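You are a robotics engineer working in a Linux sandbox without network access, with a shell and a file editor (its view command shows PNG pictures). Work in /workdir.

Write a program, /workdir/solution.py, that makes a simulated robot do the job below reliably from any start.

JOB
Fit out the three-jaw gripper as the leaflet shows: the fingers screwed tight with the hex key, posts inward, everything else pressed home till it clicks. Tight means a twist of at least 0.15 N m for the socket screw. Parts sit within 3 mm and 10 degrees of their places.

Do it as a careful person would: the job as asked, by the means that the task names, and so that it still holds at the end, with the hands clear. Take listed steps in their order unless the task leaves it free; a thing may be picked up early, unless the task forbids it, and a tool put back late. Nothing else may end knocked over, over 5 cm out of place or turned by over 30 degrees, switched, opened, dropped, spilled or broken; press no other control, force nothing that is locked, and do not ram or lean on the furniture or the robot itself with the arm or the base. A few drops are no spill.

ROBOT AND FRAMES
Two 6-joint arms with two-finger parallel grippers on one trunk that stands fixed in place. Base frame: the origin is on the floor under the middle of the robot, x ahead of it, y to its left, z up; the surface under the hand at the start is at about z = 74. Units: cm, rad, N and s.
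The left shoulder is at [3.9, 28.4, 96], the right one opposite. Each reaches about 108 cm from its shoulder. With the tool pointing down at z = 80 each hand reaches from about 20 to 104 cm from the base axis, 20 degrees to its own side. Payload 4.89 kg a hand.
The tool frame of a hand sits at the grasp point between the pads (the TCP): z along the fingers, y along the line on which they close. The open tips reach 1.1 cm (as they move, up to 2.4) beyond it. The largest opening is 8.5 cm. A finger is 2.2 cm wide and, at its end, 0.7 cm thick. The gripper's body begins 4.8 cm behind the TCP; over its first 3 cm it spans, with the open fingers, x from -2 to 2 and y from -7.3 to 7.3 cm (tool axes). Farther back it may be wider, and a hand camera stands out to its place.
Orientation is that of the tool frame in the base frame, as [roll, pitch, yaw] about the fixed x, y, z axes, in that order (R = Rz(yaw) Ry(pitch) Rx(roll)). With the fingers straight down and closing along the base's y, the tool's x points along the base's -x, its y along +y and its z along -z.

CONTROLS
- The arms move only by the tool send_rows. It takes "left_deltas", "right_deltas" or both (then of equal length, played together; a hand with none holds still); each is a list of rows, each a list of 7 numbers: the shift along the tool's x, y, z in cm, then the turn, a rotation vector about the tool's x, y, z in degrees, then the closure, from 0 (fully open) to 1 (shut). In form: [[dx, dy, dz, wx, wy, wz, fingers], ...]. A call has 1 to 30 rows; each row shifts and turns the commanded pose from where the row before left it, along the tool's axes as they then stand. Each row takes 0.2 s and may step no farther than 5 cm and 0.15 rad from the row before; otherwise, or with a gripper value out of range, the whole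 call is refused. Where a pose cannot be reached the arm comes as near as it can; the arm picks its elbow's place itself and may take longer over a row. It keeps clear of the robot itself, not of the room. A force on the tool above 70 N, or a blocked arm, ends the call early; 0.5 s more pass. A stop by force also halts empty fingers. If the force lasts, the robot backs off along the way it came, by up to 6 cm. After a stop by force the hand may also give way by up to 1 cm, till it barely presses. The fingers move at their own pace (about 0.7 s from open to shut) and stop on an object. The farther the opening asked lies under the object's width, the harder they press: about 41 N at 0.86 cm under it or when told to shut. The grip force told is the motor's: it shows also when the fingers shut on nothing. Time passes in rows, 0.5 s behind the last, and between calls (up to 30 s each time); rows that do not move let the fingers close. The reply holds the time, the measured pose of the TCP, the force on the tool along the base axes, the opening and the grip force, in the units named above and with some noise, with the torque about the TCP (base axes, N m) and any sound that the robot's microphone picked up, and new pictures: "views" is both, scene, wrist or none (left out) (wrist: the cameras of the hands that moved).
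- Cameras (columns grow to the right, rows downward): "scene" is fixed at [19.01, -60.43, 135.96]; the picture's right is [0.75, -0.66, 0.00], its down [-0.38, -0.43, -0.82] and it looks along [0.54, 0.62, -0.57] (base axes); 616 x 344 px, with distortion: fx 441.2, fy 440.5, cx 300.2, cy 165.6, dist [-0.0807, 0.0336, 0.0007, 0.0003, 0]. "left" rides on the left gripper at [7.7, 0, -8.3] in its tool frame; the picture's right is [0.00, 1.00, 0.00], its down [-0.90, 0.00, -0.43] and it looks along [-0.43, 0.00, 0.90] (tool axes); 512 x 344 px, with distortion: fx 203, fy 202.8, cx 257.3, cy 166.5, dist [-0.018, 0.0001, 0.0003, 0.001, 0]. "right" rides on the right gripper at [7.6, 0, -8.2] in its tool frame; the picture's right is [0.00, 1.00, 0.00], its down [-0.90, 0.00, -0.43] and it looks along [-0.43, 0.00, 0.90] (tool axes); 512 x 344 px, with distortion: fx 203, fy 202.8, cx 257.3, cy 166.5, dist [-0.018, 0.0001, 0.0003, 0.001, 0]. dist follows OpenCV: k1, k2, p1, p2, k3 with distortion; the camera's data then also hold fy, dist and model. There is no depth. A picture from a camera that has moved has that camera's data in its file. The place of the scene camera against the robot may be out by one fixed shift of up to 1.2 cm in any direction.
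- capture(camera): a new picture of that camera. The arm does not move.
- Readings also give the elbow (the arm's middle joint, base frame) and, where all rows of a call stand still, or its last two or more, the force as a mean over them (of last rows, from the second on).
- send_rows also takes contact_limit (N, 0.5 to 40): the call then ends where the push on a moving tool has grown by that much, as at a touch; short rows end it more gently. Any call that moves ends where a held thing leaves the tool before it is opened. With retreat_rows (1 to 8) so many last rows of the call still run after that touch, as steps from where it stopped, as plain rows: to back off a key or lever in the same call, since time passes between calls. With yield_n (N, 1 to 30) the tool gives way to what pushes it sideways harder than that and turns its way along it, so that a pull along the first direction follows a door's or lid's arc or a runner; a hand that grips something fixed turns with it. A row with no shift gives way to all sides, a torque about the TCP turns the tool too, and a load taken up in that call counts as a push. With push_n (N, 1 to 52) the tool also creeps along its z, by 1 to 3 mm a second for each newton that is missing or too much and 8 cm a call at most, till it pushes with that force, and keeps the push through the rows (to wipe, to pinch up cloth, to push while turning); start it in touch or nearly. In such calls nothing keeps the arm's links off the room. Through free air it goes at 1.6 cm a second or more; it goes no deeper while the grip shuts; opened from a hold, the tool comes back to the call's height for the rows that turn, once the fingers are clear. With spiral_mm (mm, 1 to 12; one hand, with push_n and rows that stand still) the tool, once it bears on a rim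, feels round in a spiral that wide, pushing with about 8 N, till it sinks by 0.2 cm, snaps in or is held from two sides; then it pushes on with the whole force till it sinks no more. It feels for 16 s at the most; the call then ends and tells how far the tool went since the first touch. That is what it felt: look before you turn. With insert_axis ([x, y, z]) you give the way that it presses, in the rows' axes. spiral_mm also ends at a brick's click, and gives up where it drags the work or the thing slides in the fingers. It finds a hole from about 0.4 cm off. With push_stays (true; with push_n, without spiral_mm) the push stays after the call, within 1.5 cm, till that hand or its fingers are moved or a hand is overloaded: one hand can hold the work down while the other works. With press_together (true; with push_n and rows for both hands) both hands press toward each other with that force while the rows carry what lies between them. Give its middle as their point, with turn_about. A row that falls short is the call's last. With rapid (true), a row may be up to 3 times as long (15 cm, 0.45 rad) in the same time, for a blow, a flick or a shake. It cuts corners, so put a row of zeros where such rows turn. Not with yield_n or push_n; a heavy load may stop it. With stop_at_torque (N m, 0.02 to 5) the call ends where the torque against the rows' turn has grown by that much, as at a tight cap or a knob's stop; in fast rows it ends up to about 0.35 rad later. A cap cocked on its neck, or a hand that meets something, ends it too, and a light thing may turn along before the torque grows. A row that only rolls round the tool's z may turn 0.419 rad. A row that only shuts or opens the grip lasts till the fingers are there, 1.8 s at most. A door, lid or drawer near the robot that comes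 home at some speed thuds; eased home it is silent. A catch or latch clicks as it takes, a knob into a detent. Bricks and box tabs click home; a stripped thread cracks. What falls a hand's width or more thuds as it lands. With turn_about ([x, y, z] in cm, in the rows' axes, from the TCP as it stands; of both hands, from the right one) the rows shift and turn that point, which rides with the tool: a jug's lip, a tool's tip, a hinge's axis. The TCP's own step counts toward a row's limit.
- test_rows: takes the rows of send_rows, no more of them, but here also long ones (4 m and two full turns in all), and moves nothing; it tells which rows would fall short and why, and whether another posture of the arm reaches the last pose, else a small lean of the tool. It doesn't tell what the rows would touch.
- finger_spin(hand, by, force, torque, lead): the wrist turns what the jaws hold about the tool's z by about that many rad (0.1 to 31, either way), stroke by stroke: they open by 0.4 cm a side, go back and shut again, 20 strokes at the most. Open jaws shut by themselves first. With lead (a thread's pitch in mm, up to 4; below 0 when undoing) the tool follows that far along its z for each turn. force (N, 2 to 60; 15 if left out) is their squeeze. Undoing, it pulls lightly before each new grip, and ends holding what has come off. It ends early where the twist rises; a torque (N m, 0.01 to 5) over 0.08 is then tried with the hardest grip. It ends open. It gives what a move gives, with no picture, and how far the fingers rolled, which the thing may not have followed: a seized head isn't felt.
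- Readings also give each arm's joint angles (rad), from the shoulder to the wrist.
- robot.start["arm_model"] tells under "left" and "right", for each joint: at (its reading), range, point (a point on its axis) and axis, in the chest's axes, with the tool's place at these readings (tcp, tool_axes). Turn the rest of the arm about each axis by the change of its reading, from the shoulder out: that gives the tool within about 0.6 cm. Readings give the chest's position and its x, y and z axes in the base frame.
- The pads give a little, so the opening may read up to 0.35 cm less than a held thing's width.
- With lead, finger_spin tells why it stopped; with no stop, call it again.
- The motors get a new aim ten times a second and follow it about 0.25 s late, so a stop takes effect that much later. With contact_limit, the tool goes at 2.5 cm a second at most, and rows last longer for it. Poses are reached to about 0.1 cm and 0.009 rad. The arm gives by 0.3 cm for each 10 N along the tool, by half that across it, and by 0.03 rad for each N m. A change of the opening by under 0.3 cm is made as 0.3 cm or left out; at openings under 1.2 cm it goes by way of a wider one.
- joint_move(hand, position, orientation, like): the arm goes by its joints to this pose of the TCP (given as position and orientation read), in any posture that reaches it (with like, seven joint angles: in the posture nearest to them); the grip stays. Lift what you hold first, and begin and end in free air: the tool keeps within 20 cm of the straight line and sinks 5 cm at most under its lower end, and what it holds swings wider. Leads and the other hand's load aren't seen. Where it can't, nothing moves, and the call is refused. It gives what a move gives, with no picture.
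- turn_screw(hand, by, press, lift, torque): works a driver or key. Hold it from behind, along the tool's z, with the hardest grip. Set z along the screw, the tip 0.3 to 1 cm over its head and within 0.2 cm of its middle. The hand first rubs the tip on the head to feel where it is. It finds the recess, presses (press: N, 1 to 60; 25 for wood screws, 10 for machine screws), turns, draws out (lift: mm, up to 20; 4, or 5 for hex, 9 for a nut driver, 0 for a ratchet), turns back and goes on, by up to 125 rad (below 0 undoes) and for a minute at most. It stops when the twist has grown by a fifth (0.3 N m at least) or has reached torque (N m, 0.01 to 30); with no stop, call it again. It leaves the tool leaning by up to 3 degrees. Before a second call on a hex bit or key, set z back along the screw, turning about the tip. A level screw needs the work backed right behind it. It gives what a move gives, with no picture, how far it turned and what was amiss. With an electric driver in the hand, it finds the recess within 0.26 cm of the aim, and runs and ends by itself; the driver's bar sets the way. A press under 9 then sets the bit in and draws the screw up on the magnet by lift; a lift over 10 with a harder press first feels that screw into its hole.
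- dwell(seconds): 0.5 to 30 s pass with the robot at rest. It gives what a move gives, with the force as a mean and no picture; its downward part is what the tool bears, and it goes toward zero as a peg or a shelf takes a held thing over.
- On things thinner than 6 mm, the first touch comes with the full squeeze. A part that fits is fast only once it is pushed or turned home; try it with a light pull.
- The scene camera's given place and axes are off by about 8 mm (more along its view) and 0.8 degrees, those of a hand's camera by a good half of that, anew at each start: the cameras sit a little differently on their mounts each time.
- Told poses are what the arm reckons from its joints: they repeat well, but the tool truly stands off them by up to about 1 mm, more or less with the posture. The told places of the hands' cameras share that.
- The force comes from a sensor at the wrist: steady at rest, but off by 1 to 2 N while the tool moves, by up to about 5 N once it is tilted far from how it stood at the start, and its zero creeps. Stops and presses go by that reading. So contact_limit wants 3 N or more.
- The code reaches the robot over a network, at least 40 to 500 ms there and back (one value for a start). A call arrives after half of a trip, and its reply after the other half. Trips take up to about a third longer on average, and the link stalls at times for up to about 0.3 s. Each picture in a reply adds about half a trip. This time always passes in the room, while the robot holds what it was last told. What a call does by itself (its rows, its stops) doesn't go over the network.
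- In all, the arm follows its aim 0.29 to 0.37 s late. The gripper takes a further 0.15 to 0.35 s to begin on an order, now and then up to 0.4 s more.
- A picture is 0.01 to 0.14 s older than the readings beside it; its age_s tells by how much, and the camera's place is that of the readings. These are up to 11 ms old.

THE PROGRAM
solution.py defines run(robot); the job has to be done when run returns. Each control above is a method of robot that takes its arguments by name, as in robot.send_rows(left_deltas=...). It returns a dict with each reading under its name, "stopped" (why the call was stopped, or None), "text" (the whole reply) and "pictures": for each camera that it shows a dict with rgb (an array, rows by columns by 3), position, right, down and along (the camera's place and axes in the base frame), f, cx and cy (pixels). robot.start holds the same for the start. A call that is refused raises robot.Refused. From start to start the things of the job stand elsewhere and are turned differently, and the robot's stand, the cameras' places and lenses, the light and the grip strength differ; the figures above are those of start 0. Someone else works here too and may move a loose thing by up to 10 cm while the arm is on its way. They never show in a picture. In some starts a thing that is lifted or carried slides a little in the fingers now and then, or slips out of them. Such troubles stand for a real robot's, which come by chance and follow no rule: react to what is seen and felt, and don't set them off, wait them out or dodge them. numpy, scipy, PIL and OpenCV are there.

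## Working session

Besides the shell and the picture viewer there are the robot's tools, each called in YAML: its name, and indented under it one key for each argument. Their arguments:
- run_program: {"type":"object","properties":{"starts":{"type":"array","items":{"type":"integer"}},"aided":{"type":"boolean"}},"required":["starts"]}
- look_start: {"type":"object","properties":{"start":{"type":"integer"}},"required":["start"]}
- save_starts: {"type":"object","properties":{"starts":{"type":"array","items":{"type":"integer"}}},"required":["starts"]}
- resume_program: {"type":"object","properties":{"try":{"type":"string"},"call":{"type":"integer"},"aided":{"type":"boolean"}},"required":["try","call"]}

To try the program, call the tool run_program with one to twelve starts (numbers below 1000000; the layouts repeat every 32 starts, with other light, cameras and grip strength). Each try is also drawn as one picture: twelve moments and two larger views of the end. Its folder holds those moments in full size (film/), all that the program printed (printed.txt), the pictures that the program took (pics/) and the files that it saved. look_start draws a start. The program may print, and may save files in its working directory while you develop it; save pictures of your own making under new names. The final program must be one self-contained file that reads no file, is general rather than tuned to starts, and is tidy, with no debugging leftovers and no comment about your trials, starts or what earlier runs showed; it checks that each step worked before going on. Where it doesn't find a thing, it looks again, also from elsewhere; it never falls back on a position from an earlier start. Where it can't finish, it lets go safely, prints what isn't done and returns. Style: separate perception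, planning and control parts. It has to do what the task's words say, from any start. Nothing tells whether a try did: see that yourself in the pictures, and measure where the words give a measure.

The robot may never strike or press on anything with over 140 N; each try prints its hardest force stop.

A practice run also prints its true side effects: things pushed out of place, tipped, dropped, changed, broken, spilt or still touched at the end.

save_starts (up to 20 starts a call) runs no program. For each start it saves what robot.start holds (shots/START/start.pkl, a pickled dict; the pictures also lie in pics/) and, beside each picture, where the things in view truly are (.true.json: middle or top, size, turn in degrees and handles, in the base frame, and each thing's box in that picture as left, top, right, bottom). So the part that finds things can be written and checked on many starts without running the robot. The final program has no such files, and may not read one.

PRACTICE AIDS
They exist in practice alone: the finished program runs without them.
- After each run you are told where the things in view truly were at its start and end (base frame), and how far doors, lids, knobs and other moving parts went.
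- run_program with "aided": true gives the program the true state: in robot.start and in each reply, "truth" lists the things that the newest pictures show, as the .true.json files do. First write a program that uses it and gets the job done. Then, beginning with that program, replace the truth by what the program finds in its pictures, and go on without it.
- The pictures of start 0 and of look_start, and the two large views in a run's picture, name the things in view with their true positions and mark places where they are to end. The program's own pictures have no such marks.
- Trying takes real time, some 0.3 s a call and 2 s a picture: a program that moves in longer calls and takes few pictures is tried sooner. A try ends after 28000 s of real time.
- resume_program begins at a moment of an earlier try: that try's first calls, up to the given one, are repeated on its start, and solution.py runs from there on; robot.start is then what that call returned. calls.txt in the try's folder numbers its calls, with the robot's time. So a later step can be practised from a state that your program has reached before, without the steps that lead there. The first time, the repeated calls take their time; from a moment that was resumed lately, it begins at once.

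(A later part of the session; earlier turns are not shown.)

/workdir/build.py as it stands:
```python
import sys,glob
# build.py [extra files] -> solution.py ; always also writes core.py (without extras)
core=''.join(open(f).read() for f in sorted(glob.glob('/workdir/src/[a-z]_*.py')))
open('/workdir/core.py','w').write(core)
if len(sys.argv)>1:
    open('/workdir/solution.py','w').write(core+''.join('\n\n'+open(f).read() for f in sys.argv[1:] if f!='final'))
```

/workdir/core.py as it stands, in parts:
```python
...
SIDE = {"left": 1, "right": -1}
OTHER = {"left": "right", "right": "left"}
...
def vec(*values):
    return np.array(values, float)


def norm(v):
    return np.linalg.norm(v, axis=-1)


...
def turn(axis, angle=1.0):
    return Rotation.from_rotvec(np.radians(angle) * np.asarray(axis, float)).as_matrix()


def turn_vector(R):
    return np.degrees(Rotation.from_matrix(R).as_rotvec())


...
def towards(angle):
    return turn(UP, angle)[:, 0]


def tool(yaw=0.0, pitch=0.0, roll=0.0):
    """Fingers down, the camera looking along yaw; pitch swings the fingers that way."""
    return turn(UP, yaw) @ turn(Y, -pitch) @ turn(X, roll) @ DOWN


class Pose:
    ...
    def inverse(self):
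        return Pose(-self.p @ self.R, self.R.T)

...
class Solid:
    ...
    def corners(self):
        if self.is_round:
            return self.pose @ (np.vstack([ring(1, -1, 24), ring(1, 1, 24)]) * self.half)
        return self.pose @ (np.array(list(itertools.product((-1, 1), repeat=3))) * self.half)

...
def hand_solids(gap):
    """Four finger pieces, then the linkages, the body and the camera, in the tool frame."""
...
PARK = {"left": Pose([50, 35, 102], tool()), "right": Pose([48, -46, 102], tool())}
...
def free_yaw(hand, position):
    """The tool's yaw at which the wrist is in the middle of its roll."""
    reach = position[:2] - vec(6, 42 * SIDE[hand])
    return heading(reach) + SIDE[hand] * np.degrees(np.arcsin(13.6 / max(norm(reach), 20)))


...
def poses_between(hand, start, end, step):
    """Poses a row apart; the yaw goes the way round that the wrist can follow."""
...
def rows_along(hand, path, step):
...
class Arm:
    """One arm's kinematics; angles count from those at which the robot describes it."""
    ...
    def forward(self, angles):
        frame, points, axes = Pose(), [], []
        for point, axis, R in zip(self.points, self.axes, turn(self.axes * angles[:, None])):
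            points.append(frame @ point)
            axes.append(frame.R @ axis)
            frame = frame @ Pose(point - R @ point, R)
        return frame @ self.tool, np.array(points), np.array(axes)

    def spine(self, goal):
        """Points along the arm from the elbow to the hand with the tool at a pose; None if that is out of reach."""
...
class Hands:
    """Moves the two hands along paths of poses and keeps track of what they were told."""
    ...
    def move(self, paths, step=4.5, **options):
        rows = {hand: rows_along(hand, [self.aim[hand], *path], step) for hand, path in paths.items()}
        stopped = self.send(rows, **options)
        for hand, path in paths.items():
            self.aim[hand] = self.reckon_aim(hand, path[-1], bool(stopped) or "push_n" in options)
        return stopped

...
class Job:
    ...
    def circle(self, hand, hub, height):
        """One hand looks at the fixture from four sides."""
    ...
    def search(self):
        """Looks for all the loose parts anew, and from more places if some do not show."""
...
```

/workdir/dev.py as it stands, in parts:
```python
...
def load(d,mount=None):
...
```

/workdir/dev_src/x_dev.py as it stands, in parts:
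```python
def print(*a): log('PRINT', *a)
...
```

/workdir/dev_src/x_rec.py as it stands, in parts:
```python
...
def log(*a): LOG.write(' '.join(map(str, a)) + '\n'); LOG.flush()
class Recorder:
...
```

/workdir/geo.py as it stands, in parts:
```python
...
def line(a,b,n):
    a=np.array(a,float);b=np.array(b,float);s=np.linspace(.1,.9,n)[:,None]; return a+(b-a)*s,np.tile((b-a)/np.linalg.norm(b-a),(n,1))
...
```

```bash
cd /workdir; cut -c1-420 runs/017_start2/log.txt | head -60
```

```text
#1  t=1.9 {} | l[6] [37.96, 30.98, 100.99] lean[-0.3, -0.1] yaw-0.1 F[0.8, -0.5, -0.3] Tz0.01 g8.52/0.0 | r[6] [37.99, -30.99, 100.95] lean[0.1, 0.0] yaw0.0 F[0.0, -0.3, -0.1] Tz-0.01 g8.52/0.0 
[-10.9, 39.89, 134.89] [37.96, 30.98, 100.99]
20 -10 0 10 left hand would fall short: row 10 (row 10: the arm would meet the robot's body; short by 4.8 cm and 0.0 rad; no clear posture reaches the last pose from here)
20 -4 0 9 left hand would fall short: row 9 (row 9: the arm would meet the robot's body; short by 4.8 cm and 0.0 rad; no clear posture reaches the last pose from here)
20 2 0 9 left hand would fall short: row 9 (row 9: the arm would meet the robot's body; short by 4.8 cm and 0.0 rad; no clear posture reaches the last pose from here)
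20 8 0 8 left hand would fall short: row 8 (row 8: the arm would meet the robot's body; short by 4.8 cm and 0.0 rad; no clear posture reaches the last pose from here)
20 14 0 7 left hand would fall short: row 7 (row 7: the arm would meet the robot's body; short by 4.7 cm and 0.0 rad; no clear posture reaches the last pose from here)
20 20 0 6 left hand would fall short: row 6 (row 6: the arm would meet the robot's body; short by 4.0 cm and 0.0 rad; no clear posture reaches the last pose from here; it does with the tool turned by [-0.227, 0.122, 0.0] rad about the base axes)
20 26 0 4 left hand would fall short: row 3, 4 (row 3: the arm would meet the robot's body; short by 6.0 cm and 0.0 rad; no clear posture reaches the last pose from here; it does with the tool turned by [-0.157, 0.209, 0.0] rad about the base axes)
20 32 0 4 left hand would fall short: row 2, 3, 4 (row 2: the arm would meet the robot's body; short by 2.1 cm and 0.017 rad; no clear posture reaches the last pose from here; it does with the tool turned by [-0.07, 0.524, 0.0] rad about the base axes)
20 38 0 6 left hand would fall short: row 4, 5, 6 (row 4: the arm would meet the robot's body; short by 3.8 cm and 0.087 rad; no clear posture reaches the last pose from here; it does with the tool turned by [0.157, 0.506, 0.0] rad about the base axes)
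20 44 0 9 left hand would fall short: row 6, 7, 8, 9 (row 6: the arm would meet the robot's body; short by 1.5 cm and 0.052 rad; no clear posture reaches the last pose from here)
ROW 20  -10:XXXX -4:XXXX 2:XXXX 8:XXXX 14:XXXX 20:XXXX 26:XXXX 32:XXXX 38:XXXX 44:XXXX
23 26 0 4 left hand would fall short: row 4 (row 4: the arm would meet the robot's body; short by 7.5 cm and 0.0 rad; no clear posture reaches the last pose from here; it does with the tool turned by [-0.262, 0.035, 0.0] rad about the base axes)
23 32 0 4 left hand would fall short: row 3, 4 (row 3: the arm would meet the robot's body; short by 8.6 cm and 0.0 rad; no clear posture reaches the last pose from here; it does with the tool turned by [0.227, -0.14, 0.0] rad about the base axes)
23 38 0 6 left hand would fall short: row 4, 5, 6 (row 4: the arm would meet the robot's body; short by 1.7 cm and 0.052 rad; no clear posture reaches the last pose from here; it does with the tool turned by [-0.262, 0.454, 0.0] rad about the base axes)
23 44 0 8 left hand would fall short: row 6, 7, 8 (row 6: the arm would meet the robot's body; short by 2.5 cm and 0.105 rad; no clear posture reaches the last pose from here; it does with the tool turned by [-0.401, 0.332, 0.0] rad about the base axes)
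ROW 23  -10:.... -4:.... 2:.... 8:.... 14:.... 20:.... 26:XXXX 32:XXXX 38:XXXX 44:XXXX
26 26 0 4 left hand would fall short: row 4 (row 4: the arm would meet the robot's body; short by 4.9 cm and 0.0 rad; no clear posture reaches the last pose from here; it does with the tool turned by [-0.262, 0.035, 0.0] rad about the base axes)
26 32 0 4 left hand would fall short: row 3, 4 (row 3: the arm would meet the robot's body; short by 3.0 cm and 0.0 rad; no clear posture reaches the last pose from here; it does with the tool turned by [-0.262, -0.052, 0.0] rad about the base axes)
26 38 0 6 left hand would fall short: row 5, 6 (row 5: the arm would meet the robot's body; short by 7.8 cm and 0.0 rad; no clear posture reaches the last pose from here; it does with the tool turned by [-0.262, 0.454, 0.0] rad about the base axes)
26 44 0 8 left hand would fall short: row 7, 8 (row 7: the arm would meet the robot's body; short by 8.2 cm and 0.0 rad; no clear posture reaches the last pose from here; it does with the tool turned by [-0.384, 0.349, 0.0] rad about the base axes)
ROW 26  -10:.... -4:.... 2:.... 8:.... 14:.... 20:.... 26:XXXX 32:XXXX 38:XXXX 44:XXXX
30 32 0 4 left hand would fall short: row 4 (row 4: the arm would meet the robot's body; short by 4.1 cm and 0.0 rad; no clear posture reaches the last pose from here; it does with the tool turned by [-0.262, -0.035, 0.0] rad about the base axes)
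30 38 0 5 left hand would fall short: row 5 (row 5: the arm would meet the robot's body; short by 6.6 cm and 0.0 rad; no clear posture reaches the last pose from here; it does with the tool turned by [-0.244, -0.105, 0.0] rad about the base axes)
30 44 0 7 left hand would fall short: row 7 (row 7: the arm would meet the robot's body; short by 6.8 cm and 0.0 rad; no clear posture reaches the last pose from here; it does with the tool turned by [-0.209, -0.157, 0.0] rad about the base axes)
ROW 30  -10:.... -4:.... 2:.... 8:.... 14:.... 20:.... 26:.... 32:XXXX 38:XXXX 44:XXXX
```

```bash
cd /workdir; cat t_feas2.py; cat mkstate.py | head -40; cat dev_src/x_state.py | head -30
```

```text
from t_feas import *
def one(a):
    d,seed=a; B,P=setup(d); rng=np.random.default_rng(seed); out=[]; U=B.upper_level()
    for it in range(int(sys.argv[1])):
        kind=[PIN,PIN,SCREW,SCREW,BLUE,PUSHER,PAD,FINGER][it%8]; ks=list(PLACES)
        B.mounted=[Part(k,B.frame@pl) for k in ks[:ks.index(kind)] for pl in PLACES[k]]+[Part(kind,B.frame@pl) for pl in PLACES[kind][:rng.integers(len(PLACES[kind]))]]
        posture=kind.postures[0] if kind not in (PAD,FINGER) else kind.postures[rng.integers(len(kind.postures))]
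        while True:
            p=B.frame@(towards(rng.uniform(0,360))*rng.uniform(2,5.6)); pose=resting(kind,posture,U,*p[:2],rng.uniform(0,360))
            part=Part(kind,pose,0.5,posture,aloft=True); body=np.vstack([s.skin(0.3) for s in part.solids])
            if clearance(placed(FIXTURE,B.frame)+[s for m in B.mounted for s in m.solids],body).min()>-0.05 and (kind is FINGER or body[:,2].min()<80.1 and body[:,2].min()>79.9): break
        B.parts=[part]; t=time.time(); g=P.any_grip(part); t1=time.time(); n=P.find_nudge(part); t2=time.time()
        s=f"{kind.name[:6]:6s} {posture} {B.frame.local(pose.p).round(1)} head {heading(part.axis):.0f} tilt {tilt_of(part.axis):.0f} grip {'-' if g is None else str(g.held.p.round(1))+f' lean{tilt_of(-g.pose.R[:,2]):.0f} o{g.opening-g.width:.1f}'} {t1-t:.1f}s nudge {'-' if n is None else f'{heading(n[2].p-n[1].p):.0f} lean{tilt_of(-n[1].R[:,2]):.0f}'} {t2-t1:.1f}s"
        out.append((g is not None,n is not None,s))
    return out
if __name__=='__main__':
    cv2.setNumThreads(1)
    with Pool(2) as p: R=sum(p.map(one,[('runs/027_start44',1),('runs/027_start39',2)]),[])
    for g,n,s in R:
        if not g: print(s)
    print(len(R),'grip',sum(g for g,n,s in R),'nudge',sum(n for g,n,s in R),'neither',sum(not g and not n for g,n,s in R))
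    open('feas.txt','w').write('\n'.join(s for g,n,s in R))
# mkstate.py rundir -> dev_src/x_state.py (bench + calibration for resumed tries)
from dev import *
import base64,zlib
d=sys.argv[1]; V,F,mount,_=calibrated(d)
ov=[v for v in V if v.tag=='bearings'][:8]
B=Bench(F,ov); st=records(d)[0][2]
ser=lambda s:(s.pose.p.tolist(),s.pose.R.tolist(),s.half.tolist())
S=dict(F={h:(F[h].p.tolist(),F[h].R.tolist()) for h in SIDE},M={h:(mount[h].p.tolist(),mount[h].R.tolist()) for h in SIDE},ends=[float(x) for x in (B.front,B.back,B.left,B.right)],leaf=[ser(s) for s in B.leaflet],
       start={k:st[k] for k in ('arm_model','chest position','chest axes')})
open('dev_src/x_state.py','w').write('STATE='+repr(S)+'''
def restore(job,mounted):
    B=Bench.__new__(Bench); A=np.array
    B.fixtures={h:Pose(p,A(R)) for h,(p,R) in STATE['F'].items()}; B.frame=Pose(np.mean([f.p for f in B.fixtures.values()],axis=0),B.fixtures['left'].R)
    B.front,B.back,B.left,B.right=STATE['ends']; B.leaflet=[Solid(Pose(p,A(R)),h) for p,R,h in STATE['leaf']]
    B.mounted=[Part(k,B.frame@pl) for k,pls in PLACES.items() for pl in pls][:mounted]; B.parts=[]
    for h,(p,R) in STATE['M'].items(): job.hands.mount[h].p,job.hands.mount[h].R=A(p),A(R)
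    job.bench=B; job.planner=Planner(B,STATE['start'])
''')
print([t for t in truths(V) if 'key' in t['name']])
STATE={'F': {'left': ([57.50457153455026, 2.02907621197812, 74.00086785598312], [[0.9999975326347238, -0.0022214239721909126, 0.0], [0.0022214239721909126, 0.9999975326347238, 0.0], [0.0, 0.0, 0.9999999999999999]]), 'right': ([57.583602447026315, 1.9738201564056665, 73.99705320706333], [[0.9999986506704255, 0.0016427590598017234, 0.0], [-0.0016427590598017234, 0.9999986506704255, 0.0], [0.0, 0.0, 1.0]])}, 'M': {'left': ([7.956285944259657, -0.005638227675620863, -8.517570326658262], [[0.0017039853718941146, -0.9019634940647856, -0.4318089297458957], [0.9999730099457398, -0.0015491371525361503, 0.007181890707884379], [-0.00714673449274105, -0.4318095130361606, 0.901936510314093]]), 'right': ([7.490351711039211, -0.5309604908149445, -8.482244347166395], [[0.004296897910375261, -0.9003989933685562, -0.435043893658144], [0.9999657924082688, 0.0007940975126917435, 0.00823306883510986], [-0.007067579617601284, -0.43506438851051804, 0.9003716050433388]])}, 'ends': [-26.5, 25.0, 60.0, -60.5], 'leaf': [([84.91257859316521, 2.352892217491263, 87.37157515320382], [[0.5650823826862922, 0.1714600736629057, -0.807021278478513], [-0.09834545802805729, 0.9851910693563511, 0.14045186985491032], [0.8191520442889917, 0.0, 0.5735764363510459]], [16.5, 21.5, 0.55]), ([85.14035554584964, 2.31325051315517, 74.29896053152322], [[0.9851910693563513, 0.1714600736629057, 0.0], [-0.1714600736629057, 0.9851910693563511, 0.0], [0.0, 0.0, 0.9999999999999999]], [10.1, 22.0, 0.3])], 'start': {'arm_model': {'left': {'at': [0.21258, 0.08081, 0.0, 1.77325, 1.85302, 1.5708, 0.2131], 'range': [[-2.96706, 2.96706], [-1.65806, 1.95477], [0.0, 0.0], [0.03491, 2.86234], [-1.15192, 4.76475], [-2.96706,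 2.96706], [-3.05433, 3.05433]], 'point': [[6.0, 42.0, 0.0], [3.09, 28.51, 0.0], [3.09, 28.51, 0.0], [9.21, 40.59, 42.36], [46.0, 32.65, 31.41], [43.32, 20.23, 31.41], [53.08, 18.12, 21.4]], 'axis': [[0.0, 0.0, -1.0], [0.211, 0.9775, 0.0], [0.0, 0.0, 0.0], [0.211, 0.9775, 0.0], [-0.211, -0.9775, 0.0], [0.9775, -0.211, -0.001], [0.0009, -0.0001, 1.0]], 'slides': [False, False, False, False, False, False, False], 'tcp': [53.07, 18.13, 7.19], 'tool_axes': [[-1.0, -0.0004, 0.0009], [-0.0004, 1.0, 0.0001], [-0.0009, 0.0001, -1.0]]}, 'right': {'at': [0.23544, 0.09547, 0.0, 1.72683, 1.82457, 1.57167, 0.23719], 'range': [[-2.96706, 2.96706], [-1.65806, 1.95477], [0.0, 0.0], [0.03491, 2.86234], [-1.15192, 4.76475], [-2.96706, 2.96706], [-3.05433, 3.05433]], 'point': [[6.0, -42.0, 0.0], [2.78, -28.58, 0.0], [2.78, -28.58, 0.0], [9.78, -40.37, 42.31], [46.7, -31.52, 32.55], [43.74, -19.17, 32.55], [53.48, -16.84, 22.58]], 'axis': [[0.0, 0.0, 1.0], [-0.2332, 0.9724, 0.0], [0.0, 0.0, 0.0], [-0.2332, 0.9724, 0.0], [0.2332, -0.9724, 0.0], [-0.9724, -0.2332, -0.0024], [0.0026, -0.0003, -1.0]], 'slides': [False, False, False, False, False, False, False], 'tcp': [53.52, -16.85, 8.37], 'tool_axes': [[-1.0, 0.0019, -0.0026], [0.0019, 1.0, -0.0003], [0.0026, -0.0003, -1.0]]}}, 'chest position': [0.0, 0.02, 95.99], 'chest axes': [[1.0, 0.0, 0.0], [0.0, 1.0, 0.0], [0.0, 0.0, 1.0]]}}
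def restore(job,mounted):
    B=Bench.__new__(Bench); A=np.array
    B.fixtures={h:Pose(p,A(R)) for h,(p,R) in STATE['F'].items()}; B.frame=Pose(np.mean([f.p for f in B.fixtures.values()],axis=0),B.fixtures['left'].R)
    B.front,B.back,B.left,B.right=STATE['ends']; B.leaflet=[Solid(Pose(p,A(R)),h) for p,R,h in STATE['leaf']]
    B.mounted=[Part(k,B.frame@pl) for k,pls in PLACES.items() for pl in pls][:mounted]; B.parts=[]
    for h,(p,R) in STATE['M'].items(): job.hands.mount[h].p,job.hands.mount[h].R=A(p),A(R)
    job.bench=B; job.planner=Planner(B,STATE['start'])
```

```bash
cd /workdir; cat > dev_src/x_reach2.py <<'E'
def run(robot):
    rng = np.random.default_rng(int(abs(robot.start['left_position'][0]) * 100))
    robot = Recorder(robot); H = Hands(robot); st = robot.start
    H.move({h: [PARK[h]] for h in SIDE})
    chest = Pose(st["chest position"], np.array(st["chest axes"]).T)
    arms = {h: Arm(st["arm_model"][h], chest) for h in SIDE}
    out = []; t0 = time.time()
    while len(out) < 900 and time.time() - t0 < 600:
        h = rng.choice(list(SIDE)); p = vec(rng.uniform(17, 28), rng.uniform(-45, 45), rng.choice([76.5, 76.5, 76.5, 84, 94]))
        lean = turn(towards(rng.uniform(0, 360)), rng.choice([0, 1, 1, 1]) * rng.uniform(0, 50))
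        Q = Pose(p, lean @ tool(free_yaw(h, p) + rng.uniform(-150, 150)))
        if norm((p - arms[h].points[0])[:2]) < 17: continue
        gap = rng.choice([0, 3.5, 8.5])
        rows = rows_along(h, [H.aim[h], Pose([40, p[1], 95], tool()), Q], 30)
        a, b = H.aim[h], Pose([40, p[1], 95], tool(free_yaw(h, p)))
        path = poses_between(h, a, b, 12) + poses_between(h, b, Q, 12)
        path = path[::-1][::max(1, len(path) // 6)][::-1]
        rows = []
        for q in path:
            c = a.inverse() @ q; rows.append([*map(float, c.p), *map(float, turn_vector(c.R)), float(1 - gap / 8.5)]); a = q
        try: r = robot.r.test_rows(**{h + '_deltas': rows})
        except robot.Refused as e: log('REF', e); continue
        out.append((h, Q.p, Q.R, gap, len(rows), r['text']))
        if len(out) < 3: log(r)
    pickle.dump(({k: st[k] for k in ('arm_model', 'chest position', 'chest axes')}, out), open('reach.pkl', 'wb'))
    log(len(out), time.time() - t0)
E
python3 build.py dev_src/x_rec.py dev_src/x_reach2.py
```

```text
(no output)
```

run_program:
  starts: [2,7,9,11,13,3]
  aided: true

```text
start 2: the program ran to its end; ended at 94 s after 901 calls; force stops 0; side effects: none; picture: runs/032_start2/film.png
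truly, at the start (base frame, cm): gripper finger middle [54.8, -10.6, 76.3], turned 149.0 degrees; gripper finger middle [38.9, -12.5, 76.3], turned 111.0 degrees; gripper finger middle [57.7, -21.4, 76.3], turned 106.0 degrees; brass pusher middle [35.3, 7.7, 75.2], turned 40.0 degrees; blue air coupling middle [49.3, 34.5, 74.8], turned 79.0 degrees; red air coupling middle [25.9, 20.1, 74.8], turned 13.0 degrees; dowel pin middle [29.3, 11.1, 74.5], turned 2.0 degrees; dowel pin middle [57.1, 39.7, 74.5], turned 67.0 degrees; dowel pin middle [56.9, -2.3, 74.5], turned 24.0 degrees; socket screw middle [51.7, 11.0, 74.5], turned 91.0 degrees; socket screw middle [57.9, 21.0, 74.5], turned 37.0 degrees; socket screw middle [25.4, 4.1, 74.5], turned 156.0 degrees; orange finger pad middle [52.7, -24.4, 74.9], turned 167.0 degrees; orange finger pad middle [48.9, -23.7, 74.9], turned 5.0 degrees; orange finger pad middle [46.1, -17.1, 74.9], turned 174.0 degrees; tee-handle hex key middle [41.5, -35.3, 79.5], turned 3.0 degrees
truly, at the end (base frame, cm): gripper finger middle [54.8, -10.6, 76.3], turned 149.0 degrees; gripper finger middle [38.9, -12.5, 76.3], turned 111.0 degrees; gripper finger middle [57.7, -21.4, 76.3], turned 106.0 degrees; brass pusher middle [35.3, 7.7, 75.2], turned 40.0 degrees; blue air coupling middle [49.3, 34.5, 74.8], turned 79.0 degrees; dowel pin middle [57.1, 39.7, 74.5], turned 67.0 degrees; dowel pin middle [56.9, -2.3, 74.5], turned 24.0 degrees; socket screw middle [51.7, 11.0, 74.5], turned 91.0 degrees; socket screw middle [57.9, 21.0, 74.5], turned 37.0 degrees; orange finger pad middle [52.7, -24.4, 74.9], turned 167.0 degrees; orange finger pad middle [48.9, -23.7, 74.9], turned 5.0 degrees; orange finger pad middle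 [46.1, -17.1, 74.9], turned 174.0 degrees; tee-handle hex key middle [41.5, -35.3, 79.5], turned 3.0 degrees; key holder middle [41.5, -35.3, 76.2], turned -87.0 degrees; screw holder middle [49.0, 23.5, 74.8], turned -90.0 degrees; coupling holder middle [38.0, 25.8, 74.6], turned -90.0 degrees

start 7: the program ran to its end; ended at 69 s after 901 calls; force stops 0; side effects: none; picture: runs/032_start7/film.png
truly, at the start (base frame, cm): gripper finger middle [27.3, 1.3, 76.3], turned -83.0 degrees; gripper finger middle [45.3, -15.1, 76.3], turned -65.0 degrees; gripper finger middle [50.6, -23.1, 76.3], turned -170.0 degrees; brass pusher middle [28.6, 25.3, 75.2], turned -44.0 degrees; blue air coupling middle [55.5, 35.9, 74.8], turned 146.0 degrees; red air coupling middle [33.1, 32.3, 74.8], turned -66.0 degrees; dowel pin middle [45.2, 10.5, 75.1], turned 109.0 degrees; dowel pin middle [49.2, -10.1, 74.5], turned -7.0 degrees; dowel pin middle [48.3, 34.1, 74.5], turned 45.0 degrees; socket screw middle [30.8, -4.2, 74.5], turned -150.0 degrees; socket screw middle [62.0, 29.1, 74.5], turned -36.0 degrees; socket screw middle [59.7, -14.0, 74.5], turned -14.0 degrees; orange finger pad middle [41.6, -25.5, 74.9], turned -129.0 degrees; orange finger pad middle [33.2, -9.1, 74.9], turned 38.0 degrees; orange finger pad middle [28.3, -12.3, 74.9], turned -132.0 degrees; screw holder middle [49.0, 23.5, 74.8], turned -90.0 degrees
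truly, at the end (base frame, cm): gripper finger middle [27.3, 1.3, 76.3], turned -83.0 degrees; gripper finger middle [45.3, -15.1, 76.3], turned -65.0 degrees; gripper finger middle [50.6, -23.1, 76.3], turned -170.0 degrees; blue air coupling middle [55.5, 35.9, 74.8], turned 146.0 degrees; dowel pin middle [45.2, 10.5, 75.1], turned 109.0 degrees; dowel pin middle [49.2, -10.1, 74.5], turned -7.0 degrees; dowel pin middle [48.3, 34.1, 74.5], turned 45.0 degrees; socket screw middle [30.8, -4.2, 74.5], turned -150.0 degrees; socket screw middle [62.0, 29.1, 74.5], turned -36.0 degrees; socket screw middle [59.7, -14.0, 74.5], turned -14.0 degrees; orange finger pad middle [41.6, -25.5, 74.9], turned -129.0 degrees; orange finger pad middle [33.2, -9.1, 74.9], turned 38.0 degrees; orange finger pad middle [28.3, -12.3, 74.9], turned -132.0 degrees; screw holder middle [49.0, 23.5, 74.8], turned -90.0 degrees; coupling holder middle [38.0, 25.8, 74.6], turned -90.0 degrees; tee-handle hex key middle [31.5, -24.6, 79.5], turned -11.0 degrees

start 9: the program ran to its end; ended at 51 s after 901 calls; force stops 0; side effects: none; picture: runs/032_start9/film.png
truly, at the start (base frame, cm): gripper finger middle [46.8, -29.1, 76.3], turned -93.0 degrees; gripper finger middle [56.6, -38.2, 76.3], turned 24.0 degrees; gripper finger middle [43.6, -22.0, 76.3], turned 160.0 degrees; brass pusher middle [32.6, -13.8, 75.2], turned 133.0 degrees; blue air coupling middle [39.8, -15.0, 74.8], turned 33.0 degrees; red air coupling middle [56.0, 15.9, 74.8], turned -97.0 degrees; dowel pin middle [30.4, 10.8, 74.5], turned 92.0 degrees; dowel pin middle [57.5, 32.9, 74.5], turned -9.0 degrees; dowel pin middle [48.7, -14.1, 74.5], turned 94.0 degrees;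 socket screw middle [62.1, 27.1, 74.5], turned 123.0 degrees; socket screw middle [53.7, -16.5, 74.5], turned 110.0 degrees; socket screw middle [38.6, -9.8, 75.3], turned 59.0 degrees; orange finger pad middle [31.1, -19.0, 74.9], turned 161.0 degrees; orange finger pad middle [57.2, -10.6, 74.9], turned -104.0 degrees; orange finger pad middle [46.8, -15.8, 74.9], turned 13.0 degrees; tee-handle hex key middle [38.5, -37.7, 79.5], turned -4.0 degrees
truly, at the end (base frame, cm): gripper finger middle [46.8, -29.1, 76.3], turned -93.0 degrees; gripper finger middle [56.6, -38.2, 76.3], turned 24.0 degrees; gripper finger middle [43.6, -22.0, 76.3], turned 160.0 degrees; brass pusher middle [32.6, -13.8, 75.2], turned 133.0 degrees; blue air coupling middle [39.8, -15.0, 74.8], turned 33.0 degrees; red air coupling middle [56.0, 15.9, 74.8], turned -97.0 degrees; dowel pin middle [30.4, 10.8, 74.5], turned 92.0 degrees; dowel pin middle [57.5, 32.9, 74.5], turned -9.0 degrees; dowel pin middle [48.7, -14.1, 74.5], turned 94.0 degrees; socket screw middle [62.1, 27.1, 74.5], turned 123.0 degrees; socket screw middle [53.7, -16.5, 74.5], turned 110.0 degrees; socket screw middle [38.6, -9.8, 75.3], turned 59.0 degrees; orange finger pad middle [31.1, -19.0, 74.9], turned 161.0 degrees; orange finger pad middle [57.2, -10.6, 74.9], turned -104.0 degrees; orange finger pad middle [46.8, -15.8, 74.9], turned 13.0 degrees; tee-handle hex key middle [38.5, -37.7, 79.5], turned -4.0 degrees

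start 11: the program ran to its end; ended at 199 s after 901 calls; force stops 0; side effects: none; picture: runs/032_start11/film.png
truly, at the start (base frame, cm): gripper finger middle [49.3, -15.8, 76.3], turned -126.0 degrees; gripper finger middle [41.4, -26.2, 76.3], turned -121.0 degrees; gripper finger middle [34.0, -26.6, 76.3], turned -154.0 degrees; brass pusher middle [47.9, 33.8, 75.2], turned -79.0 degrees; blue air coupling middle [33.5, -6.1, 74.8], turned 21.0 degrees; red air coupling middle [29.0, 9.2, 74.8], turned -110.0 degrees; dowel pin middle [36.6, 35.5, 74.5], turned -42.0 degrees; dowel pin middle [56.1, 13.6, 74.5], turned -23.0 degrees; dowel pin middle [37.3, -18.6, 74.5], turned 130.0 degrees; socket screw middle [60.8, -4.9, 74.5], turned 32.0 degrees; socket screw middle [38.3, 29.6, 74.5], turned 56.0 degrees; socket screw middle [25.7, -2.1, 74.5], turned -156.0 degrees; orange finger pad middle [55.5, -21.4, 74.9], turned 26.0 degrees; orange finger pad middle [59.9, 5.3, 74.9], turned 24.0 degrees; orange finger pad middle [26.4, -11.7, 74.9], turned -95.0 degrees; gripper leaflet middle [73.9, -3.1, 87.3], turned -87.0 degrees
truly, at the end (base frame, cm): gripper finger middle [49.3, -15.8, 76.3], turned -126.0 degrees; gripper finger middle [41.4, -26.2, 76.3], turned -121.0 degrees; gripper finger middle [34.0, -26.6, 76.3], turned -154.0 degrees; brass pusher middle [47.9, 33.8, 75.2], turned -79.0 degrees; blue air coupling middle [33.5, -6.1, 74.8], turned 21.0 degrees; red air coupling middle [29.0, 9.2, 74.8], turned -110.0 degrees; dowel pin middle [56.1, 13.6, 74.5], turned -23.0 degrees; dowel pin middle [37.3, -18.6, 74.5], turned 130.0 degrees; socket screw middle [60.8, -4.9, 74.5], turned 32.0 degrees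; socket screw middle [25.7, -2.1, 74.5], turned -156.0 degrees; orange finger pad middle [55.5, -21.4, 74.9], turned 26.0 degrees; orange finger pad middle [59.9, 5.3, 74.9], turned 24.0 degrees; orange finger pad middle [26.4, -11.7, 74.9], turned -95.0 degrees; tee-handle hex key middle [43.9, -38.2, 79.5], turned -32.0 degrees; key holder middle [43.9, -38.2, 76.2], turned -122.0 degrees; screw holder middle [49.0, 18.5, 74.8], turned -90.0 degrees

start 13: the program ran to its end; ended at 276 s after 901 calls; force stops 0; side effects: none; picture: runs/032_start13/film.png
truly, at the start (base frame, cm): gripper finger middle [48.4, -19.5, 76.3], turned -69.0 degrees; gripper finger middle [29.5, -20.2, 76.3], turned -180.0 degrees; gripper finger middle [40.8, -16.6, 76.3], turned -121.0 degrees; brass pusher middle [51.3, 32.2, 75.2], turned 54.0 degrees; blue air coupling middle [39.2, 37.5, 74.8], turned 31.0 degrees; red air coupling middle [45.9, 7.5, 74.8], turned 2.0 degrees; dowel pin middle [27.9, -6.7, 74.5], turned 143.0 degrees; dowel pin middle [61.8, 28.7, 74.5], turned -172.0 degrees; dowel pin middle [56.5, 22.4, 74.5], turned -135.0 degrees; socket screw middle [29.1, -1.7, 74.5], turned 106.0 degrees; socket screw middle [33.8, 3.7, 74.5], turned 81.0 degrees; socket screw middle [54.9, -16.2, 74.5], turned 111.0 degrees; orange finger pad middle [33.7, -2.7, 74.9], turned 173.0 degrees; orange finger pad middle [50.1, -40.5, 74.9], turned -6.0 degrees; orange finger pad middle [31.7, -14.7, 74.9], turned 155.0 degrees; gripper leaflet middle [73.1, -4.1, 87.3], turned -81.0 degrees
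truly, at the end (base frame, cm): gripper finger middle [48.4, -19.5, 76.3], turned -69.0 degrees; gripper finger middle [29.5, -20.2, 76.3], turned -180.0 degrees; gripper finger middle [40.8, -16.6, 76.3], turned -121.0 degrees; brass pusher middle [51.3, 32.2, 75.2], turned 54.0 degrees; red air coupling middle [45.9, 7.5, 74.8], turned 2.0 degrees; dowel pin middle [61.8, 28.7, 74.5], turned -172.0 degrees; dowel pin middle [56.5, 22.4, 74.5], turned -135.0 degrees; socket screw middle [54.9, -16.2, 74.5], turned 111.0 degrees; orange finger pad middle [50.1, -40.5, 74.9], turned -6.0 degrees; orange finger pad middle [31.7, -14.7, 74.9], turned 155.0 degrees; tee-handle hex key middle [37.0, -33.9, 79.5], turned -11.0 degrees; key holder middle [37.0, -33.9, 76.2], turned -101.0 degrees; screw holder middle [49.0, 18.5, 74.8], turned -90.0 degrees; stores carton middle [79.2, 44.0, 78.9], turned -88.0 degrees; stores carton middle [78.9, 27.8, 77.9], turned -87.0 degrees; stores carton middle [78.5, -51.3, 77.8], turned -91.0 degrees

start 3: the program ran to its end; ended at 221 s after 901 calls; force stops 0; side effects: none; picture: runs/032_start3/film.png
truly, at the start (base frame, cm): gripper finger middle [65.9, -11.6, 76.3], turned -114.0 degrees; gripper finger middle [41.8, 2.2, 76.3], turned 41.0 degrees; gripper finger middle [51.8, -10.2, 76.3], turned -29.0 degrees; brass pusher middle [51.2, -19.1, 75.2], turned 131.0 degrees; blue air coupling middle [68.0, 35.5, 74.8], turned 173.0 degrees; red air coupling middle [56.4, 34.5, 74.8], turned 26.0 degrees; dowel pin middle [34.9, 6.8, 74.5], turned -88.0 degrees; dowel pin middle [67.1, 27.5, 74.5], turned -50.0 degrees; dowel pin middle [63.0, 37.2, 74.5], turned -160.0 degrees; socket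 screw middle [36.8, 20.5, 74.5], turned 94.0 degrees; socket screw middle [43.2, 15.5, 74.5], turned 137.0 degrees; socket screw middle [40.2, 24.9, 74.5], turned -5.0 degrees; orange finger pad middle [68.3, 8.7, 74.9], turned -150.0 degrees; orange finger pad middle [37.7, 11.6, 74.9], turned 9.0 degrees; orange finger pad middle [40.3, -15.2, 74.9], turned 26.0 degrees; screw holder middle [59.0, 23.5, 74.8], turned -90.0 degrees
truly, at the end (base frame, cm): gripper finger middle [65.9, -11.6, 76.3], turned -114.0 degrees; gripper finger middle [41.8, 2.2, 76.3], turned 41.0 degrees; gripper finger middle [51.8, -10.2, 76.3], turned -29.0 degrees; brass pusher middle [51.2, -19.1, 75.2], turned 131.0 degrees; blue air coupling middle [68.0, 35.5, 74.8], turned 173.0 degrees; red air coupling middle [56.4, 34.5, 74.8], turned 26.0 degrees; dowel pin middle [34.9, 6.8, 74.5], turned -88.0 degrees; dowel pin middle [67.1, 27.5, 74.5], turned -50.0 degrees; dowel pin middle [63.0, 37.2, 74.5], turned -160.0 degrees; socket screw middle [36.8, 20.5, 74.5], turned 94.0 degrees; socket screw middle [43.2, 15.5, 74.5], turned 137.0 degrees; socket screw middle [40.2, 24.9, 74.5], turned -5.0 degrees; orange finger pad middle [68.3, 8.7, 74.9], turned -150.0 degrees; orange finger pad middle [37.7, 11.6, 74.9], turned 9.0 degrees; orange finger pad middle [40.3, -15.2, 74.9], turned 26.0 degrees; tee-handle hex key middle [54.2, -37.5, 79.5], turned 34.0 degrees
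```

```bash
cd /workdir; export OMP_NUM_THREADS=1 OPENBLAS_NUM_THREADS=1; cut -c1-600 runs/032_start2/log.txt | head; cat > t_reach.py <<'E'
from core import *
import pickle,glob,re,collections
D=[]
for f in sorted(glob.glob('runs/032_*/reach.pkl')):
    st,out=pickle.load(open(f,'rb')); chest=Pose(st["chest position"], np.array(st["chest axes"]).T)
    arms={h:Arm(st["arm_model"][h],chest) for h in SIDE}
    for h,p,R,gap,n,t in out:
        D.append(dict(h=str(h),P=Pose(p,R),gap=gap,n=n,t=t,arm=arms[h],ok='fall short' not in t,last=bool(re.search(r'short: (row )?[\d, ]*\b%d\b'%n,t))))
if __name__=='__main__':
    c=collections.Counter(re.sub(r'[-\d.]+','#',d['t'].split('(')[-1].split(';')[0]) if not d['ok'] else d['t'][:60] for d in D)
    for k,v in c.most_common(12): print(v,k)
    c=collections.Counter((d['ok'],d['last'],d['arm'].spine(d['P']) is not None) for d in D); print(c)
E
python3 t_reach.py
```

```text
#1  t=2.1 {} | l[7] [49.97, 35.01, 102.06] lean[-0.1, 0.0] yaw-0.1 F[0.7, 0.1, -1.2] Tz0.01 g8.52/0.0 | r[7] [47.95, -45.98, 101.97] lean[0.3, 0.0] yaw0.0 F[0.1, 0.4, -0.1] Tz0.0 g8.52/0.0 
{'stopped': None, 'text': 'right hand would fall short: row 5, 6, 7, 8 (row 5: the arm would meet the other arm; short by 17.4 cm and 0.244 rad; no clear posture reaches the last pose from here)', 'right hand would fall short': 'row 5, 6, 7, 8 (row 5: the arm would meet the other arm; short by 17.4 cm and 0.244 rad; no clear posture reaches the last pose from here)', 'truth': [{'name': 'gripper finger', 'centre': [54.8, -10.6, 76.3], 'size': [5.2, 2.0, 4.6], 'yaw': 149.0, 'tilt': 0, 'foot_top_z': [74.0, 78.6]}, {'name': 'gripper finger', 'centre': [38.9, -12.5, 76.3], 'size': [5.2, 2.0, 4.6], 
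{'stopped': None, 'text': 'every row is in reach', 'every row is in reach': '', 'truth': [{'name': 'gripper finger', 'centre': [54.8, -10.6, 76.3], 'size': [5.2, 2.0, 4.6], 'yaw': 149.0, 'tilt': 0, 'foot_top_z': [74.0, 78.6]}, {'name': 'gripper finger', 'centre': [38.9, -12.5, 76.3], 'size': [5.2, 2.0, 4.6], 'yaw': 111.0, 'tilt': 0, 'foot_top_z': [74.0, 78.6]}, {'name': 'gripper finger', 'centre': [57.7, -21.4, 76.3], 'size': [5.2, 2.0, 4.6], 'yaw': 106.0, 'tilt': 0, 'foot_top_z': [74.0, 78.6]}, {'name': 'brass pusher', 'centre': [35.3, 7.7, 75.2], 'size': [2.4, 2.4, 3.4], 'yaw': 40.0, 'tilt':
900 344.7858040332794
2574 every row is in reach
1493 row #: the arm would meet the robot's body
1321 row #: the arm would meet the other arm
12 # is at the shoulder)
Counter({(False, True, False): 2507, (True, False, False): 1366, (True, False, True): 1208, (False, True, True): 224, (False, False, True): 73, (False, False, False): 22})
```

```bash
cd /workdir; export OMP_NUM_THREADS=1 OPENBLAS_NUM_THREADS=1; cat > t_reach2.py <<'E'
from t_reach import *
def ik(self,goal):
    angles = np.zeros(6)
    for _ in range(30):
        pose, points, axes = self.forward(angles)
        z = pose.R[:, 2]
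        error = np.r_[goal.p - pose.p, 30 * np.cross(z, goal.R[:, 2])]
        if norm(error) < 0.05: return points
        jacobian = np.c_[np.cross(axes, pose.p - points), 30 * (axes - np.outer(axes @ z, z))].T
        step = np.degrees(np.linalg.solve(jacobian.T @ jacobian + 4 * np.eye(6), jacobian.T @ error))
        angles = np.clip(angles + step / max(1, np.abs(step).max() / 25), *(self.limits + vec(10, -10)).T)
out=[]
for d in D:
    J=ik(d['arm'],d['P'])
    why='ok' if d['ok'] else 'body' if 'body' in d['t'].split(';')[0] else 'arm' if 'other arm' in d['t'].split(';')[0] else 'x'
    m=re.search(r'short: row ([\d, ]+)',d['t']); rows=[int(x) for x in re.findall(r'\d+',m.group(1))] if m else []
    out.append(dict(h=d['h'],p=d['P'].p,R=d['P'].R,gap=d['gap'],J=J,why=why,rows=rows,n=d['n']))
arms={h:next(d['arm'] for d in D if d['h']==h) for h in SIDE}
pk={h:ik(arms[h],PARK[h]) for h in SIDE}
pickle.dump((out,pk),open('reachd.pkl','wb')); print(pk)
E
python3 t_reach2.py
cat > t_reach3.py <<'E'
from core import *
import pickle
D,pk=pickle.load(open('reachd.pkl','rb'))
print(sum(d['J'] is None for d in D), sum(d['J'] is None and d['why']=='ok' for d in D))
img=np.full((1000,1500,3),255,np.uint8); col={'ok':(0,170,0),'body':(0,0,255),'arm':(255,0,0),'x':(0,0,0)}
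for d in D:
    if d['J'] is None: continue
    s=SIDE[d['h']]
    for k,q in enumerate([d['p'],d['J'][5],d['J'][3]]):
        for r,z in enumerate([d['p'][2]<80,d['p'][2]>80]):
            if z: cv2.circle(img,(int(k*500+50+q[0]*8),int(r*500+250-q[1]*s*4)),2,col[d['why']],-1)
for k in range(3):
  for x in range(0,51,10): cv2.line(img,(k*500+50+x*8,0),(k*500+50+x*8,1000),(200,200,200))
for r in range(2):
  for y in range(-60,61,20): cv2.line(img,(0,r*500+250-y*4),(1500,r*500+250-y*4),(200,200,200))
cv2.imwrite('o.png',img)
E
python3 t_reach3.py
```

```text
{'left': array([[  6.        ,  41.98      ,  95.99      ],
       [  8.03838957,  28.32813683,  95.99      ],
       [  1.32938083,  40.57447172, 138.21536896],
       [ 38.22982757,  46.08794572, 126.20991875],
       [ 40.11151025,  33.52711095, 126.20991871],
       [ 49.99832242,  35.00571261, 116.20984459]]), 'right': array([[  6.        , -42.02      ,  95.99      ],
       [ 11.60089173, -29.41009866,  95.99      ],
       [ -0.51662058, -38.36029614, 137.82823324],
       [ 33.70603817, -53.55668948, 126.20734441],
       [ 38.8608976 , -41.94981116, 126.20734338],
       [ 47.99569324, -46.00471006, 116.20942841]])}
1204 182
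```

View /workdir/o.png

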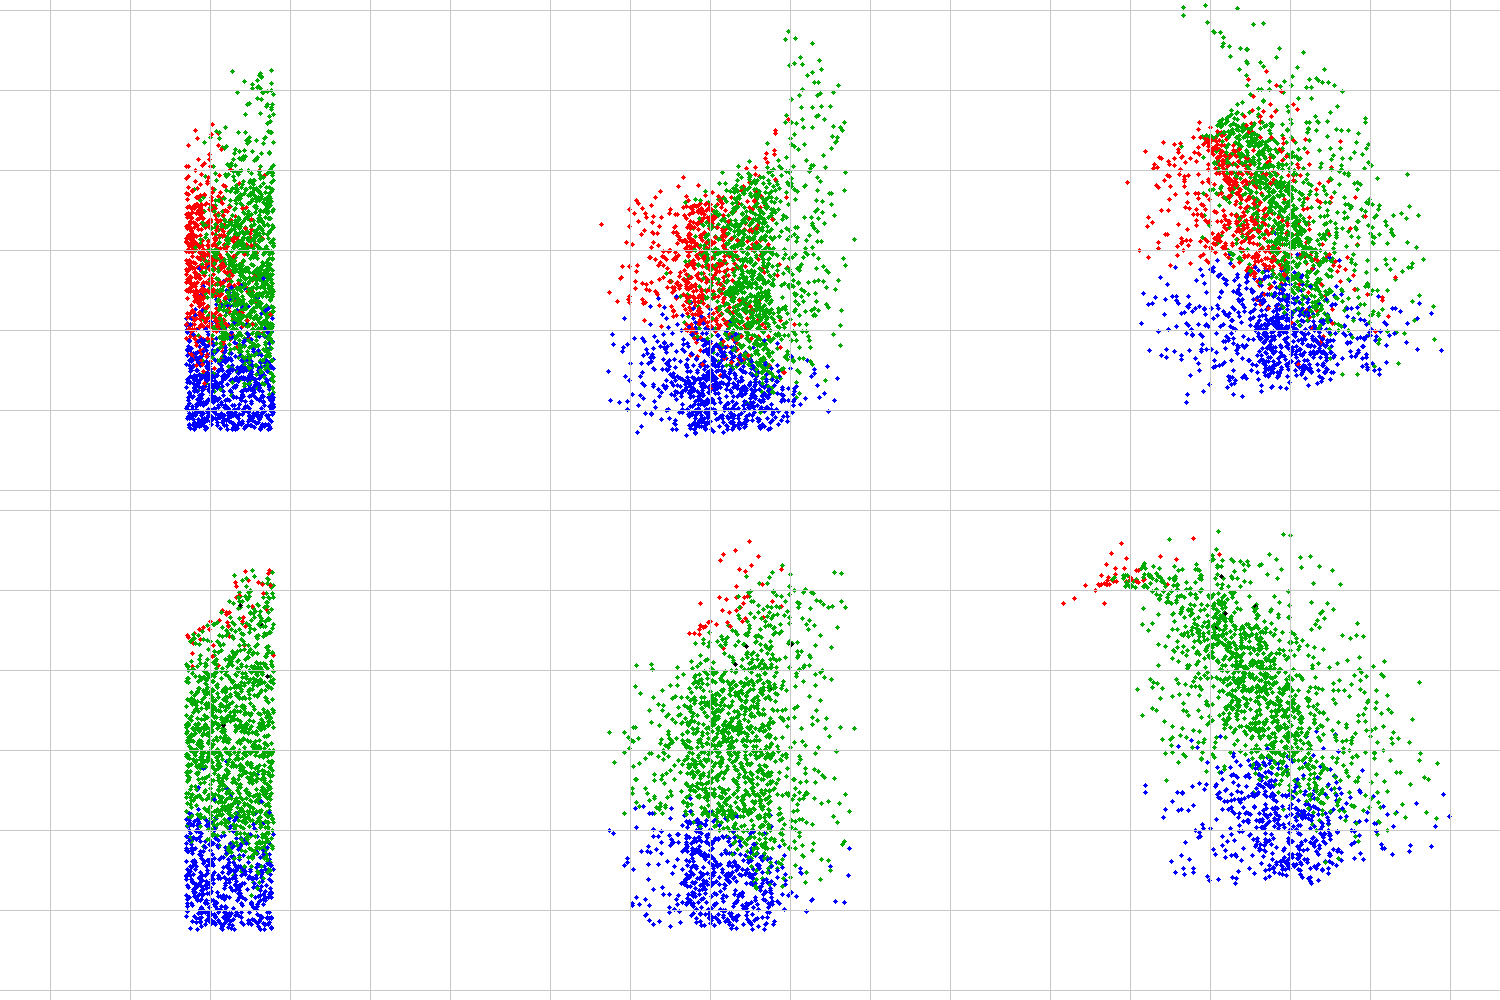

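```bash
cd /workdir; export OMP_NUM_THREADS=1 OPENBLAS_NUM_THREADS=1; cat > t_reach4.py <<'E'
from core import *
import pickle
from scipy.optimize import differential_evolution as de
D,pk=pickle.load(open('reachd.pkl','rb'))
D=[d for d in D if d['J'] is not None]
B=[d for d in D if d['why'] in('ok','body') and d['p'][2]<90 and (d['why']=='ok' or d['n'] in d['rows']) and norm((d['J'][3]-d['J'][0])[:2])>15.5]
y=np.array([d['why']=='ok' for d in B]); P=np.array([d['p'] for d in B]); Z=np.array([d['R'][:,2] for d in B]); print(len(B),y.sum())
def f(q,ret=False):
    x0,z0,s0,s1,r=q
    pts=P[:,None]-Z[:,None]*np.linspace(s0,s1,8)[None,:,None]
    d=np.hypot(np.maximum(pts[...,0]-x0,0),np.maximum(pts[...,2]-z0,0)).min(1)-r
    return d if ret else np.mean(1/(1+np.exp(np.where(y,d,-d)/0.15)))
r=de(f,[(8,22),(65,90),(-3,6),(6,20),(1,10)],seed=1,maxiter=60,popsize=12); d=f(r.x,1); print(r.x.round(2),r.fun,((d>0)!=y).sum(), np.sort(d[~y])[-8:].round(1), np.sort(d[y])[:8].round(1))
for g in (0,3.5,8.5):
    m=np.array([b['gap']==g for b in B]); print(g,((d>0)!=y)[m].sum())
H=[np.min((Pose(b['p'],b['R'])@np.vstack([s.corners() for s in hand_solids(b['gap'])]))[:,0]) for b in B]
# other arm
A=[d for d in D if d['why'] in('ok','arm') and (d['why']=='ok' or d['n'] in d['rows'])]
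y=np.array([d['why']=='ok' for d in A])
def seg(J): return [np.linspace(a,b,8) for a,b in zip(J,J[1:])]
names=['base','upper','fore','w1','w2','hand']
F=np.array([[[norm(a[:,None]-b).min() for b in seg(np.vstack([pk[OTHER[d['h']]],PARK[OTHER[d['h']]].p]))] for a in seg(np.vstack([d['J'],d['p']]))] for d in A])
np.set_printoptions(linewidth=200)
print('min distance among ok (rows: mine, cols: other)',names); print(F[y].min(0).round(1))
T=F[y].min(0); m=(F-T).min((1,2)); print('explained',(m[~y]<0).mean(), np.sort(m[~y])[-20:].round(1))
import collections
print(collections.Counter(np.unravel_index((f-T).argmin(),T.shape) for f in F[~y]).most_common(8))
for lim in (14,15,16,17,18,19,20):
    dd=F[:,2:,1:].min((1,2)); print(lim,'false ok',((dd>lim)&~y).sum(),'lost',((dd<=lim)&y).sum())
dd=F[:,2:5,2:].min((1,2));print('present: false ok',((dd>20)&~y).sum(),'lost',((dd<=20)&y).sum())
E
python3 t_reach4.py
```

```text
2242 1680
[19.43 82.23  3.61 20.    2.35] 0.08324657411495061 177 [1.  1.1 1.2 1.2 1.2 1.3 1.4 1.9] [-2.4 -2.4 -2.4 -2.4 -2.4 -2.4 -2.4 -2.4]
0 58
3.5 56
8.5 63
min distance among ok (rows: mine, cols: other) ['base', 'upper', 'fore', 'w1', 'w2', 'hand']
[[56.5 56.5 78.8 75.4 75.4 75.1]
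 [36.9 36.9 53.5 46.  46.  48.5]
 [24.  24.  25.7 17.7 16.8 14.1]
 [12.4 12.4 23.5 17.1 16.8 14.1]
 [12.1 12.1 23.5 18.8 18.8 17.2]
 [10.3 10.3 27.5 22.8 21.2 17.6]]
explained 0.7749546279491834 [3.7 3.8 3.8 3.9 4.  4.  4.2 4.4 4.4 4.5 4.5 4.7 4.8 4.9 5.3 5.3 5.4 5.5 5.6 5.6]
[((np.int64(4), np.int64(0)), 319), ((np.int64(2), np.int64(0)), 250), ((np.int64(5), np.int64(2)), 90), ((np.int64(1), np.int64(2)), 85), ((np.int64(4), np.int64(1)), 78), ((np.int64(5), np.int64(0)), 61), ((np.int64(3), np.int64(0)), 51), ((np.int64(2), np.int64(1)), 46)]
14 false ok 211 lost 63
15 false ok 153 lost 110
16 false ok 96 lost 171
17 false ok 63 lost 228
18 false ok 26 lost 321
19 false ok 10 lost 393
20 false ok 6 lost 456
present: false ok 923 lost 20
```

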